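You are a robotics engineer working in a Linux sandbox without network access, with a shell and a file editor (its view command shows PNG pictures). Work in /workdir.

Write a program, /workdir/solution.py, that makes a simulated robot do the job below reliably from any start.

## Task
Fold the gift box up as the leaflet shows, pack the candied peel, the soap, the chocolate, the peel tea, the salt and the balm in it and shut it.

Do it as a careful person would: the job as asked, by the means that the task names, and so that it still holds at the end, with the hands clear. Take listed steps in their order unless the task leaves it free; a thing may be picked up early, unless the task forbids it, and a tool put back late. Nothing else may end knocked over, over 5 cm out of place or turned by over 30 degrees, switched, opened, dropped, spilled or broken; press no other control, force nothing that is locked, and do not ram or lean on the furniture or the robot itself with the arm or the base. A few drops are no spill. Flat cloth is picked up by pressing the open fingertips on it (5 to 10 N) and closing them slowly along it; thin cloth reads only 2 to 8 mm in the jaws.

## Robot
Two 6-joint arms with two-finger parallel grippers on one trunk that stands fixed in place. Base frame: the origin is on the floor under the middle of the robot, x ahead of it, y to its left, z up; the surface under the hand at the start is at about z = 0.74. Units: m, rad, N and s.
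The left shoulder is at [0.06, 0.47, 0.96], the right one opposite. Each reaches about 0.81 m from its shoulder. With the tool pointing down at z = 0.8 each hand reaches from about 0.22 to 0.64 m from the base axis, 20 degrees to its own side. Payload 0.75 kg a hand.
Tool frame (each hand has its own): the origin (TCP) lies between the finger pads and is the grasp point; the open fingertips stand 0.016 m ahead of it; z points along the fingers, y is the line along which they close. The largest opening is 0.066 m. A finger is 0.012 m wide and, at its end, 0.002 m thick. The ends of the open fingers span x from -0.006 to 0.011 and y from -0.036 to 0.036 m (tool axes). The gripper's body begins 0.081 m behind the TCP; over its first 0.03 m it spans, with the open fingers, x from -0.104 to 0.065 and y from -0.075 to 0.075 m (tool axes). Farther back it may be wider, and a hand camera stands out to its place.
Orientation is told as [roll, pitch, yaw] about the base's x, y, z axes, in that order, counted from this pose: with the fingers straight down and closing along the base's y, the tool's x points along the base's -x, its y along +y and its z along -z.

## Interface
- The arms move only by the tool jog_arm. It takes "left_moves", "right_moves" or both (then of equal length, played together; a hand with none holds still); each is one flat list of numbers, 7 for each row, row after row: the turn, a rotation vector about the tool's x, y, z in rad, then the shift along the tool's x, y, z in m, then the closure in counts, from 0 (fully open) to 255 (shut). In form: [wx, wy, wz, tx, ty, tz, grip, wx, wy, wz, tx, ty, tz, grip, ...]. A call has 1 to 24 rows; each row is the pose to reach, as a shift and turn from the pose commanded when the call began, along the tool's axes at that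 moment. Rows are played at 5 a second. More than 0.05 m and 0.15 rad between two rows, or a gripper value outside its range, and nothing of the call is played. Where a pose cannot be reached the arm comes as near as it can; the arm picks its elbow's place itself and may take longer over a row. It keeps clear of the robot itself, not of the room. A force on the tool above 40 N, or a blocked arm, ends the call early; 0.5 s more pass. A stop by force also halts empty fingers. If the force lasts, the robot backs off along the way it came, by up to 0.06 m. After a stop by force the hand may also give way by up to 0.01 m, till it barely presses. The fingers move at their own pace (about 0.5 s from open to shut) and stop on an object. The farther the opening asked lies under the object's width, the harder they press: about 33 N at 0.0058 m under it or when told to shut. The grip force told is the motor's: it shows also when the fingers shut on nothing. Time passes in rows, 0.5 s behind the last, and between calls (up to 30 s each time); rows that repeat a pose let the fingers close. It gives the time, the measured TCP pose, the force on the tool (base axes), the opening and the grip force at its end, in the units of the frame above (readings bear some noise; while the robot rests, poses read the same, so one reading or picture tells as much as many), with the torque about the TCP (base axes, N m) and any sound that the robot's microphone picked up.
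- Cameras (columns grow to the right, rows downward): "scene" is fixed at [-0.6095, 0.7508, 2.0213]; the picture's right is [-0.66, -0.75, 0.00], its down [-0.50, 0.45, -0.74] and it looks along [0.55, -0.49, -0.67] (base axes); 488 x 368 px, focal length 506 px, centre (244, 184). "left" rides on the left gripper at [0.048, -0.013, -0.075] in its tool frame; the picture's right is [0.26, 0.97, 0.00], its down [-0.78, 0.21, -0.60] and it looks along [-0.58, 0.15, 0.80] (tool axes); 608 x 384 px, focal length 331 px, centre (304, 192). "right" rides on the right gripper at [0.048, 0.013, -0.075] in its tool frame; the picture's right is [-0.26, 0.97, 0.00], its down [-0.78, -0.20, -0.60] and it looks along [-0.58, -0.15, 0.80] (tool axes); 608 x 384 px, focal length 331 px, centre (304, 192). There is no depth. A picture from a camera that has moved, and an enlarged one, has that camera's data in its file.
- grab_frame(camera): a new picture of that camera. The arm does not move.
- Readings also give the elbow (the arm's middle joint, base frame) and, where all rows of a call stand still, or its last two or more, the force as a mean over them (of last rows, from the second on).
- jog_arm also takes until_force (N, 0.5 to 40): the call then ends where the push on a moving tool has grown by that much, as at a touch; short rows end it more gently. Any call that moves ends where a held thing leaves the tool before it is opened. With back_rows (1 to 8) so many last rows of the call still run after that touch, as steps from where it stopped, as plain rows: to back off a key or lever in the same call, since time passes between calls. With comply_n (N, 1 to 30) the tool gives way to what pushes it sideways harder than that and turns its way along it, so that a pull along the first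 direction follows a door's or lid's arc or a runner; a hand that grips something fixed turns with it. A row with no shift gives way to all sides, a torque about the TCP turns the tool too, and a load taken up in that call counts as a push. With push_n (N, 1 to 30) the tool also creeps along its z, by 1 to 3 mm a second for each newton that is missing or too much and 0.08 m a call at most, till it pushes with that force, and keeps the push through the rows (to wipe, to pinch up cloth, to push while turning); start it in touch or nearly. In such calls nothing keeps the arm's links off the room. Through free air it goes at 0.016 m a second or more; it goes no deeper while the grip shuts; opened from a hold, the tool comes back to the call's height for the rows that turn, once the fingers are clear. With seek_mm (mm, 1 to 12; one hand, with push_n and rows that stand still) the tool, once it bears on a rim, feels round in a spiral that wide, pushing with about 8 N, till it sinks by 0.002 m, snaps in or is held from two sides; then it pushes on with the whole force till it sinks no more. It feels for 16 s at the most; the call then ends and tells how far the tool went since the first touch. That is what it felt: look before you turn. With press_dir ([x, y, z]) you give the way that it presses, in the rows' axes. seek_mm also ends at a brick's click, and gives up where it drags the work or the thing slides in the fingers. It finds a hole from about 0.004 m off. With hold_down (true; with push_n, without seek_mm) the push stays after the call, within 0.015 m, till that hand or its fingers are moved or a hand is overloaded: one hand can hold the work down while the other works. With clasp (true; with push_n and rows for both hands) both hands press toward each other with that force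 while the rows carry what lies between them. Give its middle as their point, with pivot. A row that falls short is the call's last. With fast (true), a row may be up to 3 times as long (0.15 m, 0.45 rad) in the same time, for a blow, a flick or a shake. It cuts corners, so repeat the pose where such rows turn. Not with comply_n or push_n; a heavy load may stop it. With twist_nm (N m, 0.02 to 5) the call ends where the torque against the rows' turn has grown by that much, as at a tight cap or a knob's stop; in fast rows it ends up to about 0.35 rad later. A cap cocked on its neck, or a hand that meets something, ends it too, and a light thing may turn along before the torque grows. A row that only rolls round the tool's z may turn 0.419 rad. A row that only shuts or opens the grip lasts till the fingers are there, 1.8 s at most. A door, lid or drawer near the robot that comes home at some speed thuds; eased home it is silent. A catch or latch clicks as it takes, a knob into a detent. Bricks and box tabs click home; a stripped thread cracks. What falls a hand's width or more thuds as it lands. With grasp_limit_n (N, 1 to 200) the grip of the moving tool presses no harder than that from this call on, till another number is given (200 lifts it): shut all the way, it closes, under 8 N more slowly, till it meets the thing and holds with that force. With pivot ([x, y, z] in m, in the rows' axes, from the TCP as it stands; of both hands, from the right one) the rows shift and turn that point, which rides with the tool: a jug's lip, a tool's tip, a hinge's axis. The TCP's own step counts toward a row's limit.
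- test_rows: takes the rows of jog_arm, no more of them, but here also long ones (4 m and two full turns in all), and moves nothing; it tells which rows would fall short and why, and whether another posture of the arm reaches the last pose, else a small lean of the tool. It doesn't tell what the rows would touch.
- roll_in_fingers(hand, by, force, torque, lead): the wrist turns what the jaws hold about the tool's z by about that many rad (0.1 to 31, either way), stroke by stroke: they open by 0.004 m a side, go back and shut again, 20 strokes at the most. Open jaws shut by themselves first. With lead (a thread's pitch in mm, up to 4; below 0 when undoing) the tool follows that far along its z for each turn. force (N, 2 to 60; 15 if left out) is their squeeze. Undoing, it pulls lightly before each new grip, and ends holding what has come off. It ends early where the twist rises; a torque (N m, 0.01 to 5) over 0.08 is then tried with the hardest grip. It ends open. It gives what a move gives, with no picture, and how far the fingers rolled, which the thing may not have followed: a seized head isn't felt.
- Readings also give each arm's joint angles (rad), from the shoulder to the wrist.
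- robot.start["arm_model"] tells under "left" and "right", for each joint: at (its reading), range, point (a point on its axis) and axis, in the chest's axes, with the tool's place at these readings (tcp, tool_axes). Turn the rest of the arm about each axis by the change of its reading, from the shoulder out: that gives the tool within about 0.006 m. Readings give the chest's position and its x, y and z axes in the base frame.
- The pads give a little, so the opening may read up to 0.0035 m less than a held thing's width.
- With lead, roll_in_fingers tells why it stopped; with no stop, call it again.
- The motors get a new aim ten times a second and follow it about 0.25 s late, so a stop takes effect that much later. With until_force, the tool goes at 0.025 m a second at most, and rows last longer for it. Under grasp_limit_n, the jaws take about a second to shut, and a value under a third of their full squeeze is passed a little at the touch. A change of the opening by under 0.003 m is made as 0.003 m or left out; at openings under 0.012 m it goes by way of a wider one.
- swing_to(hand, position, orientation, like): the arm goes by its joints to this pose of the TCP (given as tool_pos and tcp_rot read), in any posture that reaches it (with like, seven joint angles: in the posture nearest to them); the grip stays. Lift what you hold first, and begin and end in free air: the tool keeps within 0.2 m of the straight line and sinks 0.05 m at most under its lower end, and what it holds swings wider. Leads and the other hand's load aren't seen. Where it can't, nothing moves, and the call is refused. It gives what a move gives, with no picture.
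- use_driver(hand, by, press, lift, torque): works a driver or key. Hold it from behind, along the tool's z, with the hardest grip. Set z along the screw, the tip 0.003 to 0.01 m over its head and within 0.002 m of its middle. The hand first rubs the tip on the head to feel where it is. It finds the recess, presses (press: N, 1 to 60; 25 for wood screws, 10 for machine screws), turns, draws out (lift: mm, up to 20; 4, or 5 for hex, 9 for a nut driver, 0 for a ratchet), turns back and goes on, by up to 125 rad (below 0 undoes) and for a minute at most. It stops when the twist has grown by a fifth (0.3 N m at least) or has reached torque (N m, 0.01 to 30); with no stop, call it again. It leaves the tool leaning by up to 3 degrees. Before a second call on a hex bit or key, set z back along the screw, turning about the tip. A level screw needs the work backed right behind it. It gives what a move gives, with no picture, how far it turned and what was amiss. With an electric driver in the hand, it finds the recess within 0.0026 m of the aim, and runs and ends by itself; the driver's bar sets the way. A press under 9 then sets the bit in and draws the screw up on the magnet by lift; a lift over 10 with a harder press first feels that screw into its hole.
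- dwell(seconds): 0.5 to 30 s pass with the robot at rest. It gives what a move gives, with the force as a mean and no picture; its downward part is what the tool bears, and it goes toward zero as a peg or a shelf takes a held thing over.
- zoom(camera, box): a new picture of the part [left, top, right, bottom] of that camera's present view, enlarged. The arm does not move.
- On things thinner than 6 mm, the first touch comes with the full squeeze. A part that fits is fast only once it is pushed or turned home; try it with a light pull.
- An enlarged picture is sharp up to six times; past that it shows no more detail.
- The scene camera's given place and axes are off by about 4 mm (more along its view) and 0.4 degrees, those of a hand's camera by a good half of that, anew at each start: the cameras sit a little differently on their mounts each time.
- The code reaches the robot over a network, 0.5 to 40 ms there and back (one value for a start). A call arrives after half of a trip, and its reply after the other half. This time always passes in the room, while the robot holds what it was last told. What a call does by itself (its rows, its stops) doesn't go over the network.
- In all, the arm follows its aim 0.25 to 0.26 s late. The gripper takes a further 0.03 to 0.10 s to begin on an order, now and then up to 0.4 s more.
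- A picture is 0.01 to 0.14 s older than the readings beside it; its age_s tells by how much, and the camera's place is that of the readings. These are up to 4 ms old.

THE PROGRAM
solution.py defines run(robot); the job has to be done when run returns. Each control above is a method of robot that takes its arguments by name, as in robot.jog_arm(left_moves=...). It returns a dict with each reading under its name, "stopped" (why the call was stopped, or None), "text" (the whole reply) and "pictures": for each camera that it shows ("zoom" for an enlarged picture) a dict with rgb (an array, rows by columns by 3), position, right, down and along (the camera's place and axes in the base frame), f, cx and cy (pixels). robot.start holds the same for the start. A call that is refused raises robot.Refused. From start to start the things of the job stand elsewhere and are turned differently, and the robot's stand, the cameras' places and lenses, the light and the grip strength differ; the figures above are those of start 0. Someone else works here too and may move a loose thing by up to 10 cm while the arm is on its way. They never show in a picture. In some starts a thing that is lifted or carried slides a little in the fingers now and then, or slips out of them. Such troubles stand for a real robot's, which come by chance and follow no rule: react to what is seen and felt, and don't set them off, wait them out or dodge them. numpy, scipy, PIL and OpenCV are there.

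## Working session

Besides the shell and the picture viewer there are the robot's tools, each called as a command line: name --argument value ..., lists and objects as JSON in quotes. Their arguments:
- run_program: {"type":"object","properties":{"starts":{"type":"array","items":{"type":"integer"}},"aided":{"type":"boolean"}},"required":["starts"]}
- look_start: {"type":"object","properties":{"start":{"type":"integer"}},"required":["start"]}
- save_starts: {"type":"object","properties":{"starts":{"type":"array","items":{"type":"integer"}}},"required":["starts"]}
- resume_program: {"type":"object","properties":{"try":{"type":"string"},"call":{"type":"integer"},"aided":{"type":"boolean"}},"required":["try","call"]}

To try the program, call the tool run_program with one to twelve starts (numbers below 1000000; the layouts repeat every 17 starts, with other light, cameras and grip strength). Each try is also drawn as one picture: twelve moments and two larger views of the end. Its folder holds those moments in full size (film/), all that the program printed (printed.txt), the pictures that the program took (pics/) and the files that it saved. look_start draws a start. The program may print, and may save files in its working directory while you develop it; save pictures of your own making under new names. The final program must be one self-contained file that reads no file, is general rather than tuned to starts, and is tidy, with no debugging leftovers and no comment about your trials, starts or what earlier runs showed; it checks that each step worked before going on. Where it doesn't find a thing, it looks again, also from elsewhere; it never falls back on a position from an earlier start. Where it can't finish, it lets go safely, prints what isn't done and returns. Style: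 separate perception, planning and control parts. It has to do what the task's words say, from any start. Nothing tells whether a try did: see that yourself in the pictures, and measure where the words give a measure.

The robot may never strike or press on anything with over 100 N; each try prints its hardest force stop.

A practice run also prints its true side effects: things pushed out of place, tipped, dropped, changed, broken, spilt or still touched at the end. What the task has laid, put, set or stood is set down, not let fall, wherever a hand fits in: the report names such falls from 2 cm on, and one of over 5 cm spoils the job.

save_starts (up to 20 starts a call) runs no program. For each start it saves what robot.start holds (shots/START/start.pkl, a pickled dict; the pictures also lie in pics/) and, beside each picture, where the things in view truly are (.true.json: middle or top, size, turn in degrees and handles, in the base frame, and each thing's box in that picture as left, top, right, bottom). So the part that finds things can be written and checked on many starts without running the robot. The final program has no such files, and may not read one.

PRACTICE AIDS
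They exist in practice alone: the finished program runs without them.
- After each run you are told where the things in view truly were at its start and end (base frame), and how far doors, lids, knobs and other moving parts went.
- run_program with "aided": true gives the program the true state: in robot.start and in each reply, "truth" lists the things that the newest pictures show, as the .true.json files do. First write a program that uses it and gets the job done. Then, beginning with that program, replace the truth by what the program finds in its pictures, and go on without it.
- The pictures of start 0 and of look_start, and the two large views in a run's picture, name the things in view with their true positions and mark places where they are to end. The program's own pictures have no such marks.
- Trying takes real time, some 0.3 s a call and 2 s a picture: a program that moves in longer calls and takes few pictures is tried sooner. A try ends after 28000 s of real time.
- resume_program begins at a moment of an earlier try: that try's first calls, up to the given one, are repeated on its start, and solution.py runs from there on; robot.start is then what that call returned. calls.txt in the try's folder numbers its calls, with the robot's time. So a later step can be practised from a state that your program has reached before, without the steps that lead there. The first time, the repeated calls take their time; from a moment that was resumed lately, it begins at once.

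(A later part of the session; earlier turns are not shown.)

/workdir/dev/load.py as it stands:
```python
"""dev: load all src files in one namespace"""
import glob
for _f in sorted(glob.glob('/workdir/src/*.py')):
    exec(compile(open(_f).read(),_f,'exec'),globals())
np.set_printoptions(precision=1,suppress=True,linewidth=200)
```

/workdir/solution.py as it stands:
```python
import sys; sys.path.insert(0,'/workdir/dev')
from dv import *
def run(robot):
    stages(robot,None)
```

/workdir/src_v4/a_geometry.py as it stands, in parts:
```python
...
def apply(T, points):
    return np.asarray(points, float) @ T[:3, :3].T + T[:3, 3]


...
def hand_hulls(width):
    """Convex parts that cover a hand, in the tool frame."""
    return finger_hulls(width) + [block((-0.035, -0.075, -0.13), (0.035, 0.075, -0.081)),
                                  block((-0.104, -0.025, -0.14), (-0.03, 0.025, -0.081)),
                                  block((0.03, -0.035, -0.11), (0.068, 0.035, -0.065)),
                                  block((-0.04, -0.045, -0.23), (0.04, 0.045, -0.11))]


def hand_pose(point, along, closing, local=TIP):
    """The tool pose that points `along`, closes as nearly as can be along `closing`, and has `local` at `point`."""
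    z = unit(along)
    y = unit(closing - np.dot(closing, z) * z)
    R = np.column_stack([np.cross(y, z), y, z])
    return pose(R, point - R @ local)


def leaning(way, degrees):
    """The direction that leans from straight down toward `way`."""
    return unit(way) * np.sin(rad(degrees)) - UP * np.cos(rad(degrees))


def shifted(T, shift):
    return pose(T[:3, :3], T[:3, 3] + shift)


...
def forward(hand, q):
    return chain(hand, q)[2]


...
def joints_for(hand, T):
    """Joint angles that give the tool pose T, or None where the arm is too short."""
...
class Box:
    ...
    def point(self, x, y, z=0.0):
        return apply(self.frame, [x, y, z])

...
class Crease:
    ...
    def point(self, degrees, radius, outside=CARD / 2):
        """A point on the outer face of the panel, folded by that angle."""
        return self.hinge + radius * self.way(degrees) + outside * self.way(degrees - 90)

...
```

```bash
cd /workdir && cat dev/dv.py dev/use.sh dev/lg.sh dev/build.py; ls; ls runs | tail -20
```

```text
from load import *
import pickle,os,json
from PIL import Image
class Rec:
    """counts calls, keeps last truth"""
    keep=False
    def __init__(s,robot): s._r=robot; s.n=0; s.start=robot.start; s.Refused=robot.Refused; s.truth=robot.start.get('truth'); s.log=[]
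    def __getattr__(s,k):
        f=getattr(s._r,k)
        def g(**kw):
            s.n+=1; r=f(**kw)
            if r.get('truth'):
                new={t['name']:t for t in r['truth']}
                if s.keep and s.truth: new={**{t['name']:t for t in s.truth},**new}
                s.truth=list(new.values())
            if r.get('stopped'): log('  STOP',s.n,r['stopped'][:90],show='left the tool' not in r['stopped'])
            for key in r:
                if k in ('jog_arm','swing_to') and not re.match(r'(clock|left_|right_|chest|heard|stopped|stops so|truth|text|pictures|\w+ joints allow)',key): log('  TEXT',s.n,key[:40],str(r[key])[:150],show=True)
            if r.get('heard'): log('  SOUND',s.n,r['heard'],show=True)
            return r
        return g
SHORT={'right side':'RS','left side':'LS','right back ear':'RBE','left back ear':'LBE','right front ear':'RFE','left front ear':'LFE','front wall':'FW','wall top':'WT','inner wall':'IW','back wall':'BW','lid':'LID','right lid wing':'RW','left lid wing':'LW','lid flap':'FLAP'}
LONG={v:k for k,v in SHORT.items()}
def tr(robot,allp=False):
    if not robot.truth: return ''
    d={t['name']:t for t in robot.truth}; b=d.get('gift box')
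    o=f"box {b['centre']} y{b['yaw']:.0f} t{b['tilt']} " if b else ''
    return o+' '.join(f"{SHORT[n]}={d['gift box '+n]['now']:g}" for n in SHORT if 'gift box '+n in d and (allp or abs(d['gift box '+n]['now'])>0.6))
def ckpt(name,robot,state):
    import copy
    B=state['B']; r=B.robot; B.robot=None; rep=B.reply; B.reply={k:v for k,v in rep.items() if k!='pictures'}
    pickle.dump((robot.n,state),open(name+'.pkl','wb')); B.robot=r; print('CKPT',name,robot.n)
def resume(path,robot):
    n,state=pickle.load(open('/workdir/runs/'+path+'.pkl','rb')); robot.n=n; state['B'].robot=robot
    for a in state['B'].arms.values(): a.__dict__.setdefault('adrift',False); a.__dict__.setdefault('cast',0.0); a.__dict__.setdefault('wanted',a.ordered)
    return state
def snap(robot,P,half=0.1):
    c=pickle.load(open('/workdir/dev/scene_cam.pkl','rb')) if 'pictures' not in robot.start or 'scene' not in robot.start['pictures'] else robot.start['pictures']['scene']
    q=np.asarray(P)-c['position']; d=q@c['along']; u=c['cx']+c['f']*q@c['right']/d; v=c['cy']+c['f']*q@c['down']/d; w=c['f']*half/d
    robot.zoom(camera='scene',box=[int(max(u-w,0)),int(max(v-.75*w,0)),int(min(u+w,488)),int(min(v+.75*w,368))])
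def setcam(i):
    c=pickle.load(open(f'/workdir/shots/{i}/start.pkl','rb'))['pictures']['scene']; pickle.dump(c,open('/workdir/dev/scene_cam.pkl','wb'))

def overlay(view,box,name=None):
    im=view.rgb.copy(); im[view.hidden>0]=im[view.hidden>0]//2+np.uint8([0,0,60])
    for n,F in box.frames().items():
        Q=in_front(apply(inverse(view.camera)@F,OUTLINES[n]))
        if len(Q)>2: cv2.polylines(im,[np.round(np.clip(view.pixels(Q),-3e4,3e4)*16).astype(np.int32)],True,(0,255,0),1,cv2.LINE_AA,4)
    if name: Image.fromarray(im).save(name+'.png')
    return im
def bs(box): return f"({box.place[0]*1000:.1f},{box.place[1]*1000:.1f},{np.degrees(box.place[2]):.1f}) "+' '.join(f"{SHORT[n]}={np.degrees(a):.0f}" for n,a in box.angles.items() if abs(a)>0.02)
LOG=[]
def log(*a,show=False):
    t=' '.join(map(str,a)); open('log.txt','a').write(t+'\n')
    if t.startswith('FAILED'): print(t)
class DevJob(Job):
    verbose=False; watch=None; both=False; show=False
    def note(s,text):
        r=s.body.robot
        if text.startswith(' '):
            A=' '.join(f"{h[0].upper()} w={a.width*1000:.1f} sq={a.squeeze:.0f} F={np.linalg.norm(a.force):.0f} e={(a.tool[:3,3]-a.goal[:3,3])*1000}" for h,a in s.arms.items() if a.tool[2,3]<0.93)
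            t=''
            if s.verbose:
                r.grab_frame(camera=s.watch or 'scene')
                if s.both: r.keep=True; [r.grab_frame(camera=c) for c in ('left','right','scene') if c!=(s.watch or 'scene')]; r.keep=False
                t=tr(r)
            log(f"[{r.n}] {text}: {A} | {t}",show=s.show); return
        log(f"[{r.n}] {text}: {bs(s.box)} sh={getattr(s,'sh',0):.2f} | {tr(r)}",show=s.show or 'MISS' in text)
    def note_fit(s,v,box,ag):
        r=s.body.robot; s.sh=ag.share(); overlay(v,box,f'ov{r.n:04d}')
        if s.sh<0.75: log(f'[{r.n}] POOR FIT {s.sh:.2f} {bs(box)}',show=True)
    def note_gift(s,gift,seen):
        r=s.body.robot; T={t['name']:t for t in r.truth or []}; t=T.get(gift.name)
        log(f"[{r.n}] glance {gift.name} far={gift.foot[:2]*1000} near={seen.foot[:2]*1000 if seen else None} true={t and t['centre']}")
_look=Body.look
def _saving_look(s,hand):
    v=_look(s,hand); r=s.robot
    if isinstance(r,Rec) and r.n>50: pickle.dump(dict(view=v.__dict__|dict(warmth=None,tint=None,hidden=v.hidden>0),truth=r.truth),open(f'view{r.n:04d}.pkl','wb'))
    return v
Body.look=_saving_look
def load_view(path):
    d=pickle.load(open(path,'rb')); v=View.__new__(View); v.__dict__.update(d['view']); v.hidden=v.hidden.astype(np.float32)
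    v.balance(getattr(v,'cast',0.0))
    return v,d['truth']
def save(name,J):
    B=J.body; r=B.robot; B.robot=None; B.reply={k:v for k,v in B.reply.items() if k!='pictures'}
    pickle.dump((r.n,dict(B=B,box=J.box,firm=J.firm)),open(name+'.pkl','wb')); B.robot=r; log('CKPT',name,r.n,tr(r),show=True)
def again(path,robot):
    robot=Rec(robot); S=resume(path,robot); S['B'].__dict__.setdefault('clicks',0); J=DevJob(S['B']); J.box=S['box']; J.firm=S.get('firm',()); return J
STAGES=['get_bearings','fold_sides','square_sides','fold_ears','fold_front','crease_lid','raise_back_wall','pack','shut']
def stages(robot,after=None,last='shut',**opts):
    J=again(after,robot) if after else DevJob(Body(Rec(robot))); J.__dict__.update(opts)
    first=STAGES.index(after.split('/')[1])+1 if after else 0
    try:
        for n in STAGES[first:STAGES.index(last)+1]:
            if 'loud' in opts: J.verbose=n in opts['loud']
            getattr(J,n)(); save(n,J)
    except (Failed,robot.Refused) as why: log('FAILED',J.body.robot.n,why,show=True)
    return J

_play=Body.play
def _watched_play(s,plan):
    ok=_play(s,plan); r=s.robot
    if isinstance(r,Rec):
        for h in plan:
            a=s.arms[h]; d=a.q-a.aim
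            open('track.txt','a').write(f"{r.n} {h[0]} q={np.round(a.aim,2).tolist()} d={np.round(d*1000).astype(int).tolist()} e={np.round((a.tool[:3,3]-a.goal[:3,3])*1000,1).tolist()} F={np.round(a.force).astype(int).tolist()} push={np.round(a.push).astype(int).tolist()} w={a.width*1000:.1f} | \n")
    return ok
Body.play=_watched_play

def load_pic(png):
    d=json.load(open(png[:-4]+'.json')); d={k:(np.array(v) if isinstance(v,list) else v) for k,v in d.items()}; d['rgb']=np.array(Image.open(png).convert('RGB')); return d
def adopt(run,robot,n,box,firm=()):
    """state for resuming a run of the built file"""
    import glob
    robot=Rec(robot); robot.n=n; r=dict(robot.dwell(seconds=0.5)); r['pictures']={h:robot.grab_frame(camera=h)['pictures'][h] for h in HANDS}; robot.start=r
    J=DevJob(Body(robot)); f=f'/workdir/runs/{run}/cal.pkl'
    if os.path.exists(f): cal=pickle.load(open(f,'rb'))
    else:
        fs=sorted(glob.glob(f'/workdir/runs/{run}/pics/*.png'),key=lambda f:int(os.path.basename(f).split('_')[0])); fs=[x for x in fs if not os.path.basename(x).startswith('000')][:14]
        views=[]; cal={}
        for h in HANDS:
            a=J.arms[h]; vs=[View(load_pic(x),h,a.told_mount,OPEN,a.errors) for x in fs if h in os.path.basename(x)]
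            cal[h]=colour_cast(vs); [v.balance(cal[h]) for v in vs]; views+=vs
        cal['e']={h:e.values for h,e in calibrate_on_blank(views)[0].items()}
        with suppress(OSError): pickle.dump(cal,open(f,'wb'))
    for h in HANDS: J.arms[h].cast=cal[h]; J.arms[h].errors=ArmErrors(h,cal['e'][h]); J.arms[h].grip=J.arms[h].width if J.arms[h].width>0.002 else 0.0; J.arms[h].lift=0.0022
    J.box=box; J.firm=firm; return J
def mk(x,y,yaw=0,**a): return Box([x,y,rad(yaw)],{LONG[k]:rad(v) for k,v in a.items()})
#!/bin/bash
# use.sh "<args of stages after robot>"
cat > /workdir/solution.py <<F
import sys; sys.path.insert(0,'/workdir/dev')
from dv import *
def run(robot):
    stages(robot,$1)
F
#!/bin/bash
# lg.sh [run dir pattern] : compact log
d=$(ls -d /workdir/runs/${1:-*} | tail -1); sed -E 's/ +/ /g; s/\[ /[/g; s/ \]/]/g; s/box \[([0-9.]+), ([-0-9.]+), [0-9.]+\]/@\1,\2/' $d/log.txt | { if [ -n "$2" ]; then sed -E "s/ ($2)=[-0-9.]+//g"; else cat; fi; } | cut -c1-230
import glob,re,ast,subprocess
s='\n'.join(open(f).read() for f in sorted(glob.glob('/workdir/src/*.py')))
s=s.replace('    def note(self, text):\n        pass\n\n','')
s=re.sub(r'^ *self\.note(_fit|_gift)?\(.*\n','',s,flags=re.M)
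s=s.replace('except Missed as why:','except Missed:')
ast.parse(s); assert 'note' not in s
open('/workdir/solution.py','w').write(s)
print(len(s.splitlines()),'lines; long:',[i+1 for i,l in enumerate(s.splitlines()) if len(l)>120])
dev
m.png
m_scene.png
pics
runs
shots
solution.py
src
src_v1
src_v2
src_v3
src_v4
start0
088_start105
088_start106
088_start110
089_start107
089_start108
089_start109
089_start110
089_start111
089_start112
089_start113
089_start114
090_start200
090_start201
091_start200
091_start202
092_start200
093_start200
093_start202
093_start203
093_start204
```

```bash
cd /workdir && dev/lg.sh 093_start203 'RBE|LBE' | sed -n '/CKPT fold_ears/,$p' | head -70
```

```text
CKPT fold_ears 380 @0.347,0.206 y5 t0 RS=88.7 LS=89.4 RFE=86.9 LFE=86.3
[396] level -1.9 rise 0.44: L w=56.1 sq=0 F=21 e=[-0.1 0.2 1.1] | 
[397] touch: L w=55.8 sq=10 F=23 e=[-0.3 0.1 0.5] | 
[399] paused: L w=55.1 sq=9 F=21 e=[-0.2 0.9 0.1] | 
[401] held 45 back 3.7 grip 45.1: L w=53.7 sq=10 F=20 e=[-0.9 1.2 -0.5] | 
[407] inner wall force 21: (349.6,211.3,4.6) RS=90 LS=90 RFE=91 LFE=87 IW=20 sh=0.89 | @0.346,0.212 y5 t0 RS=88.7 LS=89.4 RFE=86.9 LFE=86.3 IW=17.8
[415] touch: L w=64.3 sq=6 F=20 e=[-0.3 -1. 0.4] | 
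[417] held 73 back 14.3 grip 46.7: L w=51.3 sq=6 F=20 e=[-2.1 -1.9 -0.6] | 
[423] inner wall force 21: (349.1,216.2,3.9) RS=90 LS=90 RFE=91 LFE=87 IW=36 sh=0.94 | @0.346,0.217 y4 t0 RS=88.7 LS=89.4 RFE=86.9 LFE=86.3 IW=33.9
[432] touch: L w=57.1 sq=3 F=17 e=[-0.3 3. 0.2] | 
[434] held 106 back 24.1 grip 30.6: L w=29.6 sq=0 F=25 e=[0. 2.4 -3.] | 
[440] inner wall force 21: (348.9,218.3,3.6) RS=90 LS=91 RFE=91 LFE=87 IW=61 sh=0.93 | @0.345,0.219 y4 t0 RS=88.7 LS=89.4 RFE=86.9 LFE=86.3 WT=1.4 IW=60.5
[451] front held: (358.5,24.8,6.2) RS=89 LS=90 RFE=91 LFE=86 IW=60 sh=0.97 | @0.358,0.026 y7 t0 RS=88.7 LS=89.4 RFE=86.9 LFE=86.3
[461] gripped: L w=0.0 sq=0 F=11 e=[-0.5 1.1 -0.6] R w=2.7 sq=21 F=2 e=[-2.3 -1.2 -3.2] | 
[464] raised: L w=0.0 sq=0 F=10 e=[0.5 3.4 0.2] R w=2.0 sq=19 F=16 e=[1.9 -2.9 -2.7] | 
[470] front: (360.4,27.9,6.8) RS=89 LS=89 RFE=91 LFE=85 FW=36 IW=48 sh=0.98 | @0.359,0.029 y7 t0 RS=88.5 LS=88.9 RFE=87.7 LFE=87.8 IW=52.3
[474] ready: L w=0.0 sq=0 F=9 e=[0.3 3.6 -0.3] R w=66.0 sq=0 F=7 e=[0.3 -0.9 -0.9] | 
[475] up [360. 31.2 118.8]: L w=0.0 sq=0 F=11 e=[0.4 4.5 -0.4] R w=66.0 sq=0 F=13 e=[1.3 -0.2 0.1] | 
[477] formed [8 80]: L w=0.0 sq=0 F=11 e=[0.9 5.7 -0.3] R w=40.8 sq=2 F=5 e=[-1.7 1.7 -0.9] | 
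 STOP 478 stopped in row 8 (right hand): the held thing left the tool; the commanded pose is now the
[479] formed [13 105]: L w=0.0 sq=0 F=12 e=[1.8 5.7 -0.4] R w=30.6 sq=3 F=13 e=[0. 2.5 3.6] | 
 STOP 480 stopped in row 8 (right hand): the held thing left the tool; the commanded pose is now the
[481] formed [25 120]: L w=0.0 sq=0 F=12 e=[2.1 5.9 -0.5] R w=21.8 sq=4 F=13 e=[0.5 3.5 3.6] | 
[482] formed [60 120]: L w=0.0 sq=0 F=12 e=[2.1 5.9 -0.5] R w=13.3 sq=21 F=15 e=[0.4 6. 5.5] | 
[484] squeezed: L w=0.0 sq=0 F=12 e=[2.1 6. -0.5] R w=10.9 sq=33 F=8 e=[0.7 5.2 5.2] | 
[490] seen: L w=66.0 sq=0 F=7 e=[0.3 0.2 0.6] R w=7.8 sq=33 F=9 e=[1.6 1.9 2.4] | 
 TEXT 493 left hand out of reach, approached as fa row 2 (row 2: the arm would meet the other arm; short by 0.004 m and 0.0 rad)
[493] MISSED the left hand met something: (365.6,37.1,7.8) RS=89 LS=89 RFE=90 LFE=90 FW=92 WT=40 IW=128 sh=0.95 | @0.365,0.038 y8 t1 RS=89.6 LS=89.8 RFE=90 LFE=90 FW=90.5 WT=57.5 IW=121.7
[501] POOR FIT 0.65 (370.6,17.7,8.9) RS=90 LS=92 RFE=90 LFE=90 FW=123 WT=40 IW=2 BW=1 LID=1
[504] POOR FIT 0.67 (370.0,16.9,8.8) RS=89 LS=93 RFE=90 LFE=89 FW=113 WT=40 IW=128 BW=1 LID=1
[504] front: (370.0,16.9,8.8) RS=89 LS=93 RFE=90 LFE=89 FW=113 WT=40 IW=128 BW=1 LID=1 sh=0.67 | @0.366,0.043 y9 t0 RS=89.6 LS=89.8 RFE=88.6 LFE=89.1 FW=52.2 WT=32.1 IW=76.1
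CKPT fold_front 505 @0.366,0.043 y9 t0 RS=89.6 LS=89.8 RFE=88.6 LFE=89.1 FW=52.2 WT=32.1 IW=76.1
[521] POOR FIT 0.66 (422.0,33.9,10.3) RS=89 LS=89 RFE=90 LFE=90 FW=90 WT=79 IW=101 BW=1 LID=1
[524] POOR FIT 0.61 (423.8,32.2,10.4) RS=89 LS=89 RFE=90 LFE=90 FW=90 WT=79 IW=101 BW=1
[527] POOR FIT 0.56 (424.2,31.1,10.7) RS=89 LS=89 RFE=90 LFE=90 FW=90 WT=79 IW=101 BW=1
[538] level -2.9 rise 2.08: L w=60.5 sq=0 F=25 e=[-1.7 0.5 -0.6] | 
[539] touch: L w=57.1 sq=10 F=20 e=[1.7 0.4 -0.2] | 
[541] paused: L w=55.8 sq=10 F=23 e=[1.8 0.3 -1.] | 
 STOP 542 stopped in row 17 (left hand): the held thing left the tool; the commanded pose is now the
[544] held 53 back 13.5 grip 46.2: L w=43.9 sq=0 F=22 e=[-4.2 -0.8 -4.2] | 
[551] left lid wing force 14: (425.7,38.5,10.4) RS=89 LS=89 RFE=90 LFE=90 FW=90 WT=79 IW=101 BW=1 LW=27 sh=0.87 | @0.421,0.062 y11 t0 LS=89.7 LW=19.5
[559] touch: L w=62.6 sq=6 F=21 e=[-1.8 -0.5 -0.2] | 
[561] held 92 back 21.8 grip 37.1: L w=36.7 sq=0 F=15 e=[-0. -0.7 -2.1] | 
[567] left lid wing force 14: (427.3,38.1,10.1) RS=89 LS=89 RFE=90 LFE=90 FW=90 WT=79 IW=101 BW=1 LW=59 sh=0.86 | @0.422,0.061 y11 t0 LS=89.7 LW=55.7
[574] touch: L w=48.3 sq=0 F=22 e=[2.2 0.6 -0.1] | 
[575] rolled: L w=29.6 sq=0 F=15 e=[1.8 -0.3 -2.4] | 
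[578] held 165 back 32.4 grip 7.2: L w=9.5 sq=18 F=24 e=[-4.8 -1.5 -1.1] | 
[584] left lid wing force 14: (432.0,36.6,9.7) RS=89 LS=89 RFE=90 LFE=90 FW=90 WT=79 IW=101 BW=1 LW=87 sh=0.84 | @0.427,0.06 y10 t0 LS=89.7 LW=91.7
[599] level -1.5 rise 0.54: L w=60.9 sq=0 F=18 e=[1.6 -0.9 2.2] | 
[600] touch: L w=57.1 sq=9 F=25 e=[0.4 -0.4 1.] | 
[602] paused: L w=52.0 sq=7 F=17 e=[1.6 1.2 -0.] | 
[604] held 53 back 13.9 grip 46.4: L w=44.2 sq=0 F=18 e=[-0.3 2.6 -3.5] | 
[610] right lid wing force 17: (429.7,31.0,10.4) RS=89 LS=89 RFE=90 LFE=90 FW=90 WT=79 IW=101 BW=1 RW=25 LW=87 sh=0.86 | @0.423,0.059 y12 t0 RS=89.6 RW=15.3 LW=91.6
[617] touch: L w=65.6 sq=9 F=24 e=[1. 0.3 1.1] | 
[619] held 90 back 22.6 grip 39.3: L w=46.6 sq=7 F=21 e=[5.3 4.1 1.3] | 
[625] right lid wing force 17: (425.6,29.5,12.0) RS=89 LS=89 RFE=90 LFE=90 FW=90 WT=79 IW=101 BW=1 RW=40 LW=87 sh=0.83 | @0.419,0.057 y13 t0 RS=89.6 RW=35.8 LW=91.6
[633] touch: L w=58.5 sq=4 F=26 e=[-2.2 -0.7 0.5] | 
[634] rolled: L w=29.9 sq=0 F=19 e=[-0.6 0.7 -1.8] | 
[637] held 164 back 30.6 grip 7.4: L w=8.8 sq=17 F=20 e=[4. 1.6 0.2] | 
[643] right lid wing force 17: (421.3,29.0,12.7) RS=89 LS=89 RFE=90 LFE=90 FW=90 WT=79 IW=101 BW=1 RW=82 LW=87 sh=0.88 | @0.414,0.056 y14 t0 RS=89.6 RW=89.1 LW=91.5
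[660] level -1.9 rise 0.66: L w=59.5 sq=0 F=35 e=[0.2 0.2 3.4] | 
[661] touch: L w=49.6 sq=1 F=7 e=[0.3 -2.7 -0.3] | 
[663] paused: L w=48.6 sq=0 F=20 e=[0.1 -2.5 -1.9] | 
[665] held 53 back 13.3 grip 45.2: L w=42.8 sq=0 F=21 e=[0. -1.9 -4.1] | 
[671] lid flap force 16: (416.2,56.4,13.0) RS=89 LS=89 RFE=90 LFE=90 FW=90 WT=79 IW=101 RW=82 LW=93 FLAP=-6 sh=0.94 | @0.415,0.058 y14 t0 WT=31.9 RW=89 LW=91.5
[683] level -2.6 rise 1.03: L w=59.8 sq=0 F=29 e=[-0.2 0.8 0.5] | 
[684] touch: L w=58.8 sq=10 F=14 e=[-0.1 -0.2 -0.4] | 
[686] paused: L w=57.1 sq=10 F=27 e=[0.2 -0.9 -0.5] | 
 STOP 687 stopped in row 17 (left hand): the held thing left the tool; the commanded pose is now the
[689] held 53 back 13.6 grip 45.4: L w=43.2 sq=0 F=23 e=[-0.4 5.6 -4.3] | 
```

```bash
cd /workdir && dev/lg.sh 093_start204 'RBE|LBE' | sed -n '/CKPT fold_ears/,$p' | head -60; dev/lg.sh 093_start202 | tail -22
```

```text
CKPT fold_ears 448 @0.369,0.215 y1 t0 RS=88.5 LS=88.2 RFE=87.3 LFE=86.4
[461] level -2.2 rise 0.72: L w=55.9 sq=0 F=21 e=[-0.4 -0.2 1.3] | 
[462] touch: L w=55.4 sq=12 F=25 e=[0.1 0.2 0.7] | 
[464] paused: L w=55.0 sq=11 F=21 e=[-0.3 0.5 0.6] | 
[466] held 45 back 3.5 grip 44.9: L w=50.2 sq=12 F=21 e=[-1.3 -0.8 -0.7] | 
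[472] inner wall force 21: (365.6,215.6,-0.1) RS=89 LS=89 RFE=90 LFE=87 IW=20 sh=0.93 | @0.369,0.22 y0 t0 RS=88.5 LS=88.1 RFE=87.3 LFE=86.4 IW=18.4
[479] touch: L w=63.7 sq=7 F=19 e=[-0.1 -0.2 0.9] | 
[481] held 74 back 14.7 grip 46.7: L w=50.5 sq=7 F=20 e=[-1.6 -3.4 -0.3] | 
[487] inner wall force 21: (365.4,218.8,-0.6) RS=89 LS=89 RFE=91 LFE=87 IW=37 sh=0.95 | @0.368,0.223 y0 t0 RS=88.5 LS=88.1 RFE=87.2 LFE=86.4 IW=35.4
[496] touch: L w=55.4 sq=2 F=17 e=[-0.3 3.1 0.5] | 
[498] held 106 back 22.9 grip 29.7: L w=26.9 sq=0 F=25 e=[0.3 3.4 -2.8] | 
[504] inner wall force 21: (365.6,219.5,-0.8) RS=89 LS=89 RFE=91 LFE=87 IW=62 sh=0.95 | @0.368,0.224 y0 t0 RS=88.5 LS=88.1 RFE=87.2 LFE=86.4 WT=1.2 IW=61.9
[518] front held: (353.1,20.5,2.2) RS=89 LS=89 RFE=91 LFE=87 IW=62 sh=1.00 | @0.358,0.025 y3 t0 RS=88.5 LS=87.8 RFE=87.2 LFE=86.4
[524] gripped: L w=0.0 sq=6 F=22 e=[0.3 -0.3 0.] R w=2.0 sq=21 F=2 e=[1.8 0.8 -1.1] | 
[530] raised: L w=0.0 sq=5 F=21 e=[-0. -0.6 -0.] R w=2.0 sq=21 F=8 e=[6.5 -5.3 -4.] | 
[536] front: (353.4,20.1,1.9) RS=89 LS=87 RFE=91 LFE=86 FW=37 IW=56 sh=0.99 | @0.358,0.025 y2 t0 RS=88.4 LS=87.5 RFE=87.8 LFE=87.4 IW=53.8
[542] ready: L w=0.0 sq=5 F=20 e=[0.2 -0.8 0.] R w=66.0 sq=0 F=8 e=[0.2 0.1 0.4] | 
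[543] up [353.3 23.2 32.7]: L w=0.0 sq=6 F=23 e=[0.8 -0.2 -0.1] R w=66.0 sq=0 F=20 e=[1. -0.9 3.5] | 
[545] formed [8 80]: L w=0.0 sq=5 F=22 e=[1.9 0.7 -0.2] R w=42.2 sq=2 F=7 e=[-1.1 1.4 -0.9] | 
 STOP 546 stopped in row 8 (right hand): the held thing left the tool; the commanded pose is now the
 STOP 547 stopped in row 1 (right hand): the held thing left the tool; the commanded pose is now the
[548] formed [13 105]: L w=0.0 sq=6 F=18 e=[2.4 -0.3 0.] R w=31.9 sq=3 F=11 e=[-0.9 2.1 1.] | 
 STOP 549 stopped in row 8 (right hand): the held thing left the tool; the commanded pose is now the
[550] formed [25 120]: L w=0.0 sq=6 F=18 e=[2.6 -0.5 -0.] R w=19.0 sq=14 F=14 e=[-1.4 3.6 0.8] | 
[551] formed [60 120]: L w=0.0 sq=5 F=19 e=[2.7 -0.3 -0.2] R w=15.5 sq=14 F=16 e=[-2.6 8.2 3.1] | 
[553] squeezed: L w=0.0 sq=5 F=19 e=[2.7 -0.3 -0.2] R w=15.4 sq=14 F=17 e=[-2.5 8.2 3.] | 
[559] seen: L w=65.6 sq=0 F=7 e=[-0.1 -1.3 1.2] R w=15.0 sq=13 F=14 e=[-0.1 0.5 0.1] | 
[567] squeeze 30 push 15: L w=0.0 sq=9 F=22 e=[1.8 0.1 2.8] R w=9.8 sq=20 F=14 e=[0.5 -0.7 -0.1] | 
[569] squeeze 14 push 24: L w=0.0 sq=9 F=27 e=[1.8 0.7 1.8] R w=8.6 sq=12 F=14 e=[0.6 -0.7 0.] | 
 SOUND 571 click, click
[571] squeeze 8 push 29: L w=0.0 sq=10 F=31 e=[1.5 1.8 -0.2] R w=9.4 sq=8 F=15 e=[0.6 -0.4 -0.5] | 
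[573] squeeze 5 push 32: L w=0.0 sq=9 F=33 e=[1.4 2.3 -1.4] R w=9.6 sq=4 F=14 e=[0.4 -0.5 -0.8] | 
 TEXT 575 left hand out of reach, approached as fa row 4 (row 4: the arm would meet the other arm; short by 0.021 m and 0.0 rad)
[575] MISSED the left hand met something: (356.8,25.2,3.8) RS=91 LS=87 RFE=90 LFE=90 FW=91 WT=40 IW=128 sh=0.85 | @0.359,0.034 y4 t0 RS=89.5 LS=89.4 RFE=89.6 LFE=89.6 FW=89.6 WT=91.6 IW=88.9
 TEXT 576 left hand out of reach, approached as fa row 5 (row 5: the arm would meet the other arm; short by 0.014 m and 0.0 rad)
[583] front: (354.1,28.7,3.9) RS=90 LS=88 RFE=90 LFE=89 FW=73 WT=38 IW=65 sh=0.95 | @0.359,0.034 y4 t0 RS=89.5 LS=89.4 LFE=89.6 FW=89.5 WT=89.9 IW=89.3
[594] front held: (357.5,26.5,4.2) RS=91 LS=88 RFE=90 LFE=89 FW=76 WT=38 IW=65 sh=0.89 | @0.361,0.031 y4 t0 RS=89.5 LS=89.4 FW=89.5 WT=89.9 IW=89.3
[598] ready: L w=0.0 sq=8 F=16 e=[-0.1 0. 0.1] R w=66.0 sq=0 F=8 e=[-0.2 -0.4 -0.5] | 
[599] up [357.3 29.1 72.9]: L w=0.0 sq=8 F=15 e=[0.1 0.5 0.1] R w=66.0 sq=0 F=14 e=[0.3 -1. -0.9] | 
[601] formed [8 80]: L w=0.0 sq=9 F=17 e=[0.4 1.5 0.] R w=43.4 sq=2 F=8 e=[-4.8 1.1 -6.6] | 
[602] formed [13 105]: L w=0.0 sq=9 F=16 e=[0.5 1.5 0.] R w=32.6 sq=2 F=16 e=[-3.7 1.4 -3.2] | 
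[603] formed [25 120]: L w=0.0 sq=8 F=17 e=[0.6 1.7 0.] R w=22.0 sq=2 F=16 e=[-3.2 1.4 -3.5] | 
[604] formed [60 120]: L w=0.0 sq=9 F=16 e=[1. 2.4 -0.1] R w=9.4 sq=11 F=6 e=[-1.1 3. 0.4] | 
[606] squeezed: L w=0.0 sq=9 F=18 e=[0.9 2.4 -0.1] R w=8.9 sq=21 F=20 e=[-1.1 2.9 0.4] | 
[611] seen: L w=66.0 sq=0 F=8 e=[1. 0. 2.7] R w=8.8 sq=21 F=16 e=[-0.2 0.9 0.6] | 
[618] squeeze 30 push 15: L w=0.0 sq=11 F=18 e=[-1.1 -1.1 -0.3] R w=8.8 sq=21 F=17 e=[-0.7 1.7 -0.2] | 
[620] squeeze 14 push 24: L w=0.0 sq=11 F=26 e=[-1.2 -1. -0.3] R w=9.0 sq=13 F=17 e=[-0.7 1.8 -0.2] | 
[622] squeeze 8 push 29: L w=0.0 sq=11 F=30 e=[-1.3 -0.9 -0.3] R w=9.2 sq=8 F=4 e=[-0.6 2.1 -0.3] | 
[624] squeeze 5 push 32: L w=0.0 sq=11 F=32 e=[-1.4 -0.9 -0.3] R w=9.5 sq=5 F=17 e=[-0.7 2. -0.3] | 
[626] squeeze 30 push 15: L w=0.0 sq=11 F=18 e=[-1.1 -0.7 -0.4] R w=8.8 sq=21 F=4 e=[-0.5 2.3 -0.3] | 
[628] squeeze 14 push 24: L w=0.0 sq=11 F=27 e=[-1.2 -0.8 -0.4] R w=9.0 sq=12 F=7 e=[-0.7 2.2 -0.3] | 
[630] squeeze 8 push 29: L w=0.0 sq=11 F=34 e=[-1.1 -0.8 -0.5] R w=9.2 sq=9 F=7 e=[-0.5 2.5 -0.3] | 
[632] squeeze 5 push 32: L w=0.0 sq=10 F=35 e=[-1.2 -0.7 -0.4] R w=9.5 sq=5 F=8 e=[-0.5 2.4 -0.4] | 
[634] squeeze 30 push 15: L w=0.0 sq=11 F=19 e=[-1. -0.7 -0.6] R w=8.8 sq=20 F=8 e=[-0.6 2.4 -0.3] | 
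[636] squeeze 14 push 24: L w=0.0 sq=11 F=30 e=[-1.1 -0.7 -0.6] R w=9.0 sq=13 F=6 e=[-0.6 2.4 -0.4] | 
[638] squeeze 8 push 29: L w=0.0 sq=11 F=34 e=[-1.2 -0.7 -0.5] R w=9.2 sq=8 F=8 e=[-0.6 2.4 -0.4] | 
[640] squeeze 5 push 32: L w=0.0 sq=11 F=34 e=[-1.2 -0.8 -0.5] R w=9.5 sq=5 F=7 e=[-0.6 2.5 -0.4] | 
[642] squeeze 30 push 15: L w=0.0 sq=11 F=19 e=[-1. -0.7 -0.6] R w=8.8 sq=21 F=6 e=[-0.6 2.5 -0.4] | 
[644] squeeze 14 push 24: L w=0.0 sq=10 F=27 e=[-1.1 -0.7 -0.5] R w=9.0 sq=14 F=7 e=[-0.6 2.5 -0.4] | 
[646] squeeze 8 push 29: L w=0.0 sq=10 F=32 e=[-1.3 -0.7 -0.5] R w=9.2 sq=9 F=7 e=[-0.6 2.5 -0.4] | 
CKPT get_bearings 50 @0.409,0.053 y-34 t0 
[80] level -2.6 rise 0.57: L w=65.1 sq=0 F=27 e=[0.5 -0.2 -0.1] | 
[81] touch: L w=61.8 sq=12 F=25 e=[1. -0.9 0.] | 
[83] paused: L w=60.7 sq=12 F=22 e=[1.4 -1.3 -0.7] | 
 STOP 84 stopped in row 17 (left hand): the held thing left the tool; the commanded pose is now the
[86] held 49 back 10.4 grip 52.0: L w=49.6 sq=0 F=22 e=[-1.1 -0.3 -4.3] | 
[93] left side force 15: (398.1,90.3,-34.2) LS=18 sh=0.98 | @0.394,0.087 y-35 t0 LS=16.8
[105] touch: L w=59.9 sq=7 F=22 e=[0.3 -0. -0.1] | 
[107] held 67 back 10.3 grip 48.5: L w=51.8 sq=6 F=19 e=[-0.4 -0.1 -0.7] | 
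[113] left side force 15: (399.8,90.4,-34.0) LS=39 sh=0.89 | @0.396,0.085 y-35 t0 LS=35.9
[123] touch: L w=51.1 sq=1 F=20 e=[2.7 -1.9 0.] | 
[124] rolled: L w=29.6 sq=0 F=14 e=[-0.3 0. -2.5] | 
[127] held 139 back 18.9 grip 9.3: L w=8.1 sq=0 F=22 e=[-2.8 1.2 -2.4] | 
[133] left side force 15: (408.2,84.2,-34.0) LS=75 sh=0.99 | @0.404,0.079 y-35 t0 LS=73.4
[143] touch: L w=43.7 sq=0 F=17 e=[2.4 -1.6 -0.] | 
[144] rolled: L w=33.3 sq=0 F=15 e=[1.9 -1.5 -2.2] | 
[145] MISSED the left hand cannot reach [0.4 0.1 0.8]: (408.2,84.2,-34.0) LS=75 sh=0.99 | @0.404,0.079 y-35 t0 LS=118.6
FAILED 145 the left hand cannot reach [0.4 0.1 0.8]
```

```bash
cd /workdir; grep -l "other arm" runs/*/log.txt | head -20; cat dev/load.py; grep -E "^(48[0-9]|49[0-3]) " runs/093_start203/track.txt | cut -c1-200; grep -E "^(55[0-9]|56[0-5]|57[3-7]) " runs/093_start204/track.txt | cut -c1-200
```

```text
runs/093_start203/log.txt
runs/093_start204/log.txt
"""dev: load all src files in one namespace"""
import glob
for _f in sorted(glob.glob('/workdir/src/*.py')):
    exec(compile(open(_f).read(),_f,'exec'),globals())
np.set_printoptions(precision=1,suppress=True,linewidth=200)
481 r q=[0.77, 0.82, 1.25, 0.37, 0.87, 0.44] d=[1, -3, -6, 12, 0, 2] e=[0.5, 3.5, 3.6] F=[-5, -10, 7] push=[-1, 5, -2] w=21.8 | 
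482 r q=[0.88, 1.02, 0.82, -0.04, 1.32, 0.78] d=[3, -6, -6, 10, -10, -5] e=[0.4, 6.0, 5.5] F=[-8, -12, 4] push=[-1, 5, 0] w=13.3 | 
483 r q=[0.88, 1.02, 0.82, -0.04, 1.32, 0.78] d=[3, -4, -10, 6, -6, -3] e=[0.4, 5.9, 5.5] F=[-6, -12, 4] push=[-1, 5, 0] w=13.3 | 
485 r q=[0.88, 1.01, 0.81, -0.04, 1.31, 0.77] d=[-1, 0, -8, 1, 11, -3] e=[-0.1, -0.4, 1.2] F=[-9, -13, -3] push=[0, 0, 0] w=10.2 | 
486 l q=[0.72, 0.39, 1.86, 0.88, 0.61, 0.19] d=[-2, -1, 10, 12, -12, -9] e=[0.0, 1.9, -2.4] F=[-1, 1, -5] push=[0, 0, 0] w=0.3 | 
488 l q=[0.97, 0.11, 1.93, 0.1, 0.98, -0.25] d=[-1, -3, 0, 0, -2, 0] e=[0.2, -0.3, 0.6] F=[6, -8, 0] push=[0, 0, 0] w=66.0 | 
491 l q=[0.98, 0.42, 1.8, 0.57, 0.51, -0.77] d=[0, 3, -3, 1, -2, -2] e=[0.2, -0.4, -1.2] F=[-4, 6, 2] push=[0, 0, 0] w=43.2 | 
493 l q=[1.02, 0.54, 1.65, 0.51, 0.53, -0.68] d=[0, 0, 0, 0, 0, 0] e=[-0.3, -0.3, 0.1] F=[-4, 8, 1] push=[0, 0, 0] w=0.0 | 
550 r q=[0.77, 0.75, 1.38, 0.39, 0.76, 0.44] d=[7, 0, -4, 0, -3, 9] e=[-1.4, 3.6, 0.8] F=[-6, -11, 5] push=[0, 5, -2] w=19.0 | 
551 r q=[0.87, 0.94, 0.98, -0.02, 1.23, 0.8] d=[9, -4, -4, 13, -15, 2] e=[-2.6, 8.2, 3.1] F=[-7, -13, 2] push=[0, 5, 0] w=15.5 | 
552 r q=[0.87, 0.94, 0.98, -0.02, 1.23, 0.8] d=[11, -1, -11, 8, -6, 2] e=[-2.5, 8.3, 3.1] F=[-8, -14, 4] push=[0, 5, 0] w=15.5 | 
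554 r q=[0.89, 0.94, 0.97, -0.01, 1.22, 0.8] d=[0, -1, -1, 0, 2, 0] e=[0.1, -0.1, 0.0] F=[-9, -13, 4] push=[0, 0, 0] w=15.4 | 
555 l q=[0.77, 0.42, 1.82, 0.77, 0.61, 0.19] d=[-1, 5, -5, -9, 4, 8] e=[0.7, -0.2, -1.5] F=[-1, -1, -4] push=[0, 0, 0] w=0.0 | 
557 l q=[1.03, 0.12, 1.91, -0.03, 0.94, -0.23] d=[2, -1, -4, 0, -2, 8] e=[0.1, -1.6, 0.9] F=[5, -6, -1] push=[0, 0, 0] w=65.6 | 
560 l q=[1.04, 0.44, 1.78, 0.47, 0.49, -0.83] d=[-1, 5, -6, -2, -1, -3] e=[1.3, -1.4, -0.9] F=[-3, 7, 0] push=[0, 0, 0] w=30.4 | 
562 l q=[1.1, 0.63, 1.53, 0.37, 0.53, -0.68] d=[-2, -3, 6, 6, -3, -8] e=[0.1, 0.8, 1.0] F=[-4, 8, 2] push=[0, 0, 0] w=0.0 | 
563 l q=[1.1, 0.63, 1.52, 0.37, 0.53, -0.68] d=[-3, -1, 1, 3, 0, -5] e=[0.7, 0.2, 0.1] F=[-3, 9, 2] push=[0, 0, 0] w=0.0 | 
564 l q=[1.1, 0.66, 1.53, 0.39, 0.51, -0.7] d=[-1, -7, -1, 1, -3, 1] e=[1.7, -1.4, 4.1] F=[0, 2, 7] push=[0, 0, 0] w=0.0 | 
565 l q=[1.1, 0.66, 1.53, 0.39, 0.51, -0.7] d=[-3, -7, 1, 8, -3, -8] e=[1.6, -1.0, 3.7] F=[0, 0, 22] push=[0, 0, -15] w=0.0 | 
573 l q=[1.1, 0.66, 1.53, 0.39, 0.51, -0.7] d=[-4, -2, 6, 5, -2, -13] e=[1.4, 2.3, -1.4] F=[4, -4, 33] push=[0, 0, -32] w=0.0 | 
575 l q=[1.09, 0.61, 1.53, 0.36, 0.55, -0.67] d=[0, 0, 0, 0, 0, 0] e=[0.6, 0.1, 0.5] F=[0, 0, -5] push=[0, 0, 0] w=0.0 | 
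576 l q=[1.09, 0.6, 1.53, 0.36, 0.55, -0.67] d=[0, 0, 0, 0, 0, 0] e=[0.6, 0.2, -0.4] F=[0, -1, -4] push=[0, 0, 0] w=0.0 | 
577 l q=[1.08, 0.5, 1.57, 0.34, 0.61, -0.65] d=[-3, -13, -10, -12, 6, 14] e=[3.0, -1.4, 8.8] F=[3, -9, -3] push=[0, 0, 0] w=0.0 | 
```

```bash
cd /workdir && ls runs/093_start204 | head -8; ls runs/093_start204/film; grep -E "^ *(56[0-9]|57[0-9])[ :]" runs/093_start204/calls.txt | cut -c1-200 | head -20
```

```text
calls.txt
film
film.png
fold_ears.pkl
fold_sides.pkl
get_bearings.pkl
log.txt
ov0061.png
00_0s.png
01_40s.png
02_94s.png
03_138s.png
04_197s.png
05_307s.png
06_428s.png
07_658s.png
08_769s.png
09_899s.png
10_1105s.png
11_1228s.png
560 928.0 s jog_arm
561 930.5 s dwell
562 931.6 s jog_arm
563 932.4 s jog_arm
564 934.2 s jog_arm
565 935.3 s jog_arm
566 936.0 s jog_arm
567 938.5 s jog_arm
568 939.8 s jog_arm
569 942.3 s jog_arm
570 943.0 s jog_arm
571 945.5 s jog_arm
572 946.7 s jog_arm
573 949.3 s jog_arm
574 953.8 s dwell
575 955.1 s jog_arm
576 956.6 s jog_arm
577 957.6 s jog_arm
578 959.8 s jog_arm
579 960.5 s jog_arm
```

```bash
cd /workdir/dev && cat > gap.py <<'E'
from load import *
from scipy.optimize import minimize
def hd(A,B):
    # distance between convex hulls via separating direction search
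    best=-9
    rng=np.random.default_rng(0); D=rng.normal(size=(3000,3)); D/=np.linalg.norm(D,axis=1)[:,None]
    s=(A@D.T).min(0)-(B@D.T).max(0); d=D[s.argmax()]
    for sc in (0.1,0.03,0.01):
        D=d+sc*rng.normal(size=(500,3)); D/=np.linalg.norm(D,axis=1)[:,None]
        s=(A@D.T).min(0)-(B@D.T).max(0); d=D[s.argmax()]
    return s.max()
PN=['f+','f-','rail','motor','cam','wrist']
def gaps(TL,wl,TR,wr):
    o=[(hd(apply(TL,a),apply(TR,b)),PN[i],PN[j]) for i,a in enumerate(hand_hulls(wl)) for j,b in enumerate(hand_hulls(wr))]
    return ' '.join(f"{d*1000:.0f}:{a}/{b}" for d,a,b in sorted(o)[:3])
if __name__=='__main__':
  for ql,qr in (([1.02,0.54,1.65,0.51,0.53,-0.68],[0.88,1.01,0.81,-0.04,1.31,0.77]),([1.09,0.61,1.53,0.36,0.55,-0.67],[0.89,0.94,0.97,-0.01,1.22,0.8]),([1.1, 0.66, 1.53, 0.39, 0.51, -0.7],[0.89,0.94,0.97,-0.01,1.22,0.8])):
    ql,qr=vec(*ql),vec(*qr)
    print(gaps(forward('left',ql),0,forward('right',qr),0.01),'|',gaps(forward('left',ql-sag('left',ql)),0,forward('right',qr-sag('right',qr)),0.01))
    np.set_printoptions(precision=3); print(forward('left',ql)[:3]); print(forward('right',qr)[:3])
E
python3 gap.py
```

```text
6:rail/wrist 10:rail/rail 21:rail/cam | 5:rail/wrist 10:rail/rail 16:rail/cam
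[[-0.25   0.968  0.023  0.3  ]
 [ 0.83   0.227 -0.51  -0.015]
 [-0.499 -0.108 -0.86   0.841]]
[[-0.992 -0.119  0.037  0.435]
 [-0.12   0.993 -0.016 -0.029]
 [-0.035 -0.02  -0.999  0.796]]
9:rail/cam 11:rail/wrist 16:rail/rail | 5:rail/cam 11:rail/wrist 16:rail/rail
[[-0.063  0.997  0.047  0.288]
 [ 0.869  0.078 -0.488 -0.047]
 [-0.49   0.01  -0.872  0.836]]
[[-0.996 -0.093  0.015  0.416]
 [-0.093  0.996  0.003 -0.034]
 [-0.015  0.002 -1.     0.789]]
-12:rail/cam 16:rail/wrist 20:rail/rail | -11:rail/cam 16:rail/wrist 21:rail/rail
[[-0.06   0.997  0.038  0.283]
 [ 0.872  0.071 -0.484 -0.05 ]
 [-0.486  0.004 -0.874  0.812]]
[[-0.996 -0.093  0.015  0.416]
 [-0.093  0.996  0.003 -0.034]
 [-0.015  0.002 -1.     0.789]]
```

```bash
cd /workdir/dev && cat > gap2.py <<'E'
from gap import *
np.set_printoptions(precision=2)
for place in ((0.355,0.025,0),(0.365,0.04,rad(8)),(0.35,0.02,rad(-6))):
    box=Box(place)
    TR=hand_pose(box.point(0.06,-0.0765,0.036),leaning(box.way(0,1),-1),box.way(0,1))
    print(place, joints_for('right',TR))
    for x,wx,lean,cl in ((-0.078,0,30,0),(-0.078,0.4,32,0),(-0.078,0.7,32,0),(-0.078,0.7,32,0.7),(-0.078,0.7,32,-0.5),(-0.078,1,32,1),(-0.078,1,32,0),(-0.078,0,40,0),(-0.078,0.4,38,0),(-0.078,0.4,38,0.4),(-0.07,0.7,35,0.7),(-0.078,0.4,32,0.6)):
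        TL=hand_pose(box.point(x,RIDGE_Y,RIDGE_Z),leaning(box.way(wx,-1),lean),box.way(1,cl))
        g=[gaps(shifted(TL,h*UP),0,TR,0.01).split()[0] for h in (0,0.012,0.04)]
        print('  ',x,wx,lean,cl,g,joints_for('left',TL),'minx %.3f'%apply(TL,np.vstack(hand_hulls(0)))[:,0].min())
E
python3 gap2.py
```

```text
(0.355, 0.025, 0) [ 0.87  0.91  1.02 -0.01  1.23  0.87]
   -0.078 0 30 0 ['-1:rail/cam', '1:rail/cam', '25:rail/cam'] [ 1.09  0.64  1.56  0.48  0.52 -0.85] minx 0.202
   -0.078 0.4 32 0 ['20:rail/cam', '24:rail/cam', '42:rail/cam'] [ 1.18  0.6   1.64  0.02  0.34 -0.36] minx 0.175
   -0.078 0.7 32 0 ['33:rail/cam', '37:rail/cam', '54:rail/cam'] [ 1.23  0.61  1.62 -0.39  0.39  0.06] minx 0.159
   -0.078 0.7 32 0.7 ['31:rail/cam', '34:rail/cam', '51:rail/cam'] [ 1.23  0.61  1.62 -0.38  0.39  0.58] minx 0.148
   -0.078 0.7 32 -0.5 ['29:rail/cam', '33:rail/cam', '53:rail/cam'] [ 1.24  0.61  1.63 -0.39  0.39 -0.4 ] minx 0.145
   -0.078 1 32 1 ['45:rail/cam', '46:rail/cam', '56:motor/wrist'] [ 1.27  0.63  1.59 -0.56  0.48  0.92] minx 0.131
   -0.078 1 32 0 ['42:rail/cam', '46:rail/cam', '62:rail/cam'] [ 1.27  0.63  1.59 -0.56  0.48  0.23] minx 0.143
   -0.078 0 40 0 ['-1:rail/cam', '4:rail/cam', '26:rail/cam'] [ 1.06  0.61  1.7   1.03  0.38 -1.41] minx 0.202
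   -0.078 0.4 38 0 ['24:rail/cam', '29:rail/cam', '46:rail/cam'] [ 1.18  0.58  1.73  0.06  0.16 -0.38] minx 0.171
   -0.078 0.4 38 0.4 ['23:rail/cam', '25:rail/cam', '44:rail/wrist'] [ 1.17  0.58  1.73  0.07  0.16 -0.08] minx 0.165
   -0.07 0.7 35 0.7 ['31:rail/cam', '33:rail/cam', '48:rail/wrist'] [ 1.22  0.61  1.66 -0.49  0.32  0.68] minx 0.150
   -0.078 0.4 32 0.6 ['20:rail/cam', '22:rail/cam', '39:rail/wrist'] [1.17 0.6  1.64 0.03 0.34 0.09] minx 0.169
(0.365, 0.04, np.float64(0.13962634015954636)) [ 0.87  1.07  0.7  -0.01  1.38  0.73]
   -0.078 0 30 0 ['-1:rail/cam', '0:rail/cam', '25:rail/cam'] [ 1.07  0.64  1.56  0.39  0.48 -0.66] minx 0.210
   -0.078 0.4 32 0 ['20:rail/cam', '24:rail/cam', '42:rail/cam'] [ 1.16  0.62  1.62 -0.17  0.36 -0.07] minx 0.184
   -0.078 0.7 32 0 ['33:rail/cam', '37:rail/cam', '54:rail/cam'] [ 1.22  0.63  1.58 -0.49  0.45  0.26] minx 0.163
   -0.078 0.7 32 0.7 ['31:rail/cam', '34:rail/cam', '51:rail/cam'] [ 1.21  0.63  1.58 -0.49  0.45  0.78] minx 0.156
   -0.078 0.7 32 -0.5 ['29:rail/cam', '33:rail/cam', '53:rail/cam'] [ 1.22  0.63  1.59 -0.5   0.45 -0.2 ] minx 0.156
   -0.078 1 32 1 ['45:rail/cam', '46:rail/cam', '56:motor/wrist'] [ 1.25  0.66  1.54 -0.61  0.56  1.06] minx 0.143
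   -0.078 1 32 0 ['42:rail/cam', '46:rail/cam', '62:rail/cam'] [ 1.25  0.66  1.53 -0.61  0.56  0.36] minx 0.149
   -0.078 0 40 0 ['-1:rail/cam', '4:rail/cam', '26:rail/cam'] [ 1.05  0.61  1.71  0.99  0.29 -1.26] minx 0.208
   -0.078 0.4 38 0 ['24:rail/cam', '29:rail/cam', '46:rail/cam'] [ 1.17  0.6   1.71 -0.39  0.19  0.17] minx 0.177
   -0.078 0.4 38 0.4 ['23:rail/cam', '25:rail/cam', '44:rail/wrist'] [ 1.16  0.6   1.71 -0.38  0.19  0.47] minx 0.170
   -0.07 0.7 35 0.7 ['31:rail/cam', '33:rail/cam', '48:rail/wrist'] [ 1.2   0.63  1.62 -0.61  0.38  0.9 ] minx 0.157
   -0.078 0.4 32 0.6 ['20:rail/cam', '22:rail/cam', '39:rail/wrist'] [ 1.16  0.62  1.62 -0.16  0.36  0.38] minx 0.178
(0.35, 0.02, np.float64(-0.10471975511965978)) [ 0.87  0.84  1.15 -0.01  1.16  0.98]
   -0.078 0 30 0 ['-1:rail/cam', '1:rail/cam', '25:rail/cam'] [ 1.09  0.63  1.57  0.55  0.56 -1.  ] minx 0.191
   -0.078 0.4 32 0 ['20:rail/cam', '24:rail/cam', '42:rail/cam'] [ 1.17  0.59  1.68  0.2   0.33 -0.62] minx 0.166
   -0.078 0.7 32 0 ['33:rail/cam', '37:rail/cam', '54:rail/cam'] [ 1.23  0.59  1.67 -0.27  0.34 -0.14] minx 0.151
   -0.078 0.7 32 0.7 ['31:rail/cam', '34:rail/cam', '51:rail/cam'] [ 1.23  0.59  1.67 -0.26  0.34  0.38] minx 0.147
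   -0.078 0.7 32 -0.5 ['29:rail/cam', '33:rail/cam', '53:rail/cam'] [ 1.24  0.59  1.68 -0.28  0.34 -0.6 ] minx 0.142
   -0.078 1 32 1 ['45:rail/cam', '46:rail/cam', '56:motor/wrist'] [ 1.27  0.6   1.65 -0.51  0.41  0.8 ] minx 0.128
   -0.078 1 32 0 ['42:rail/cam', '46:rail/cam', '62:rail/cam'] [ 1.27  0.6   1.65 -0.51  0.42  0.1 ] minx 0.136
   -0.078 0 40 0 ['-1:rail/cam', '4:rail/cam', '26:rail/cam'] [ 1.05  0.61  1.71  1.06  0.44 -1.52] minx 0.193
   -0.078 0.4 38 0 ['24:rail/cam', '29:rail/cam', '46:rail/cam'] [ 1.17  0.57  1.77  0.5   0.17 -0.9 ] minx 0.163
   -0.078 0.4 38 0.4 ['23:rail/cam', '25:rail/cam', '44:rail/wrist'] [ 1.16  0.57  1.77  0.5   0.17 -0.6 ] minx 0.161
   -0.07 0.7 35 0.7 ['31:rail/cam', '33:rail/cam', '48:rail/wrist'] [ 1.21  0.59  1.7  -0.34  0.26  0.45] minx 0.150
   -0.078 0.4 32 0.6 ['20:rail/cam', '22:rail/cam', '39:rail/wrist'] [ 1.17  0.59  1.68  0.21  0.33 -0.17] minx 0.163
```

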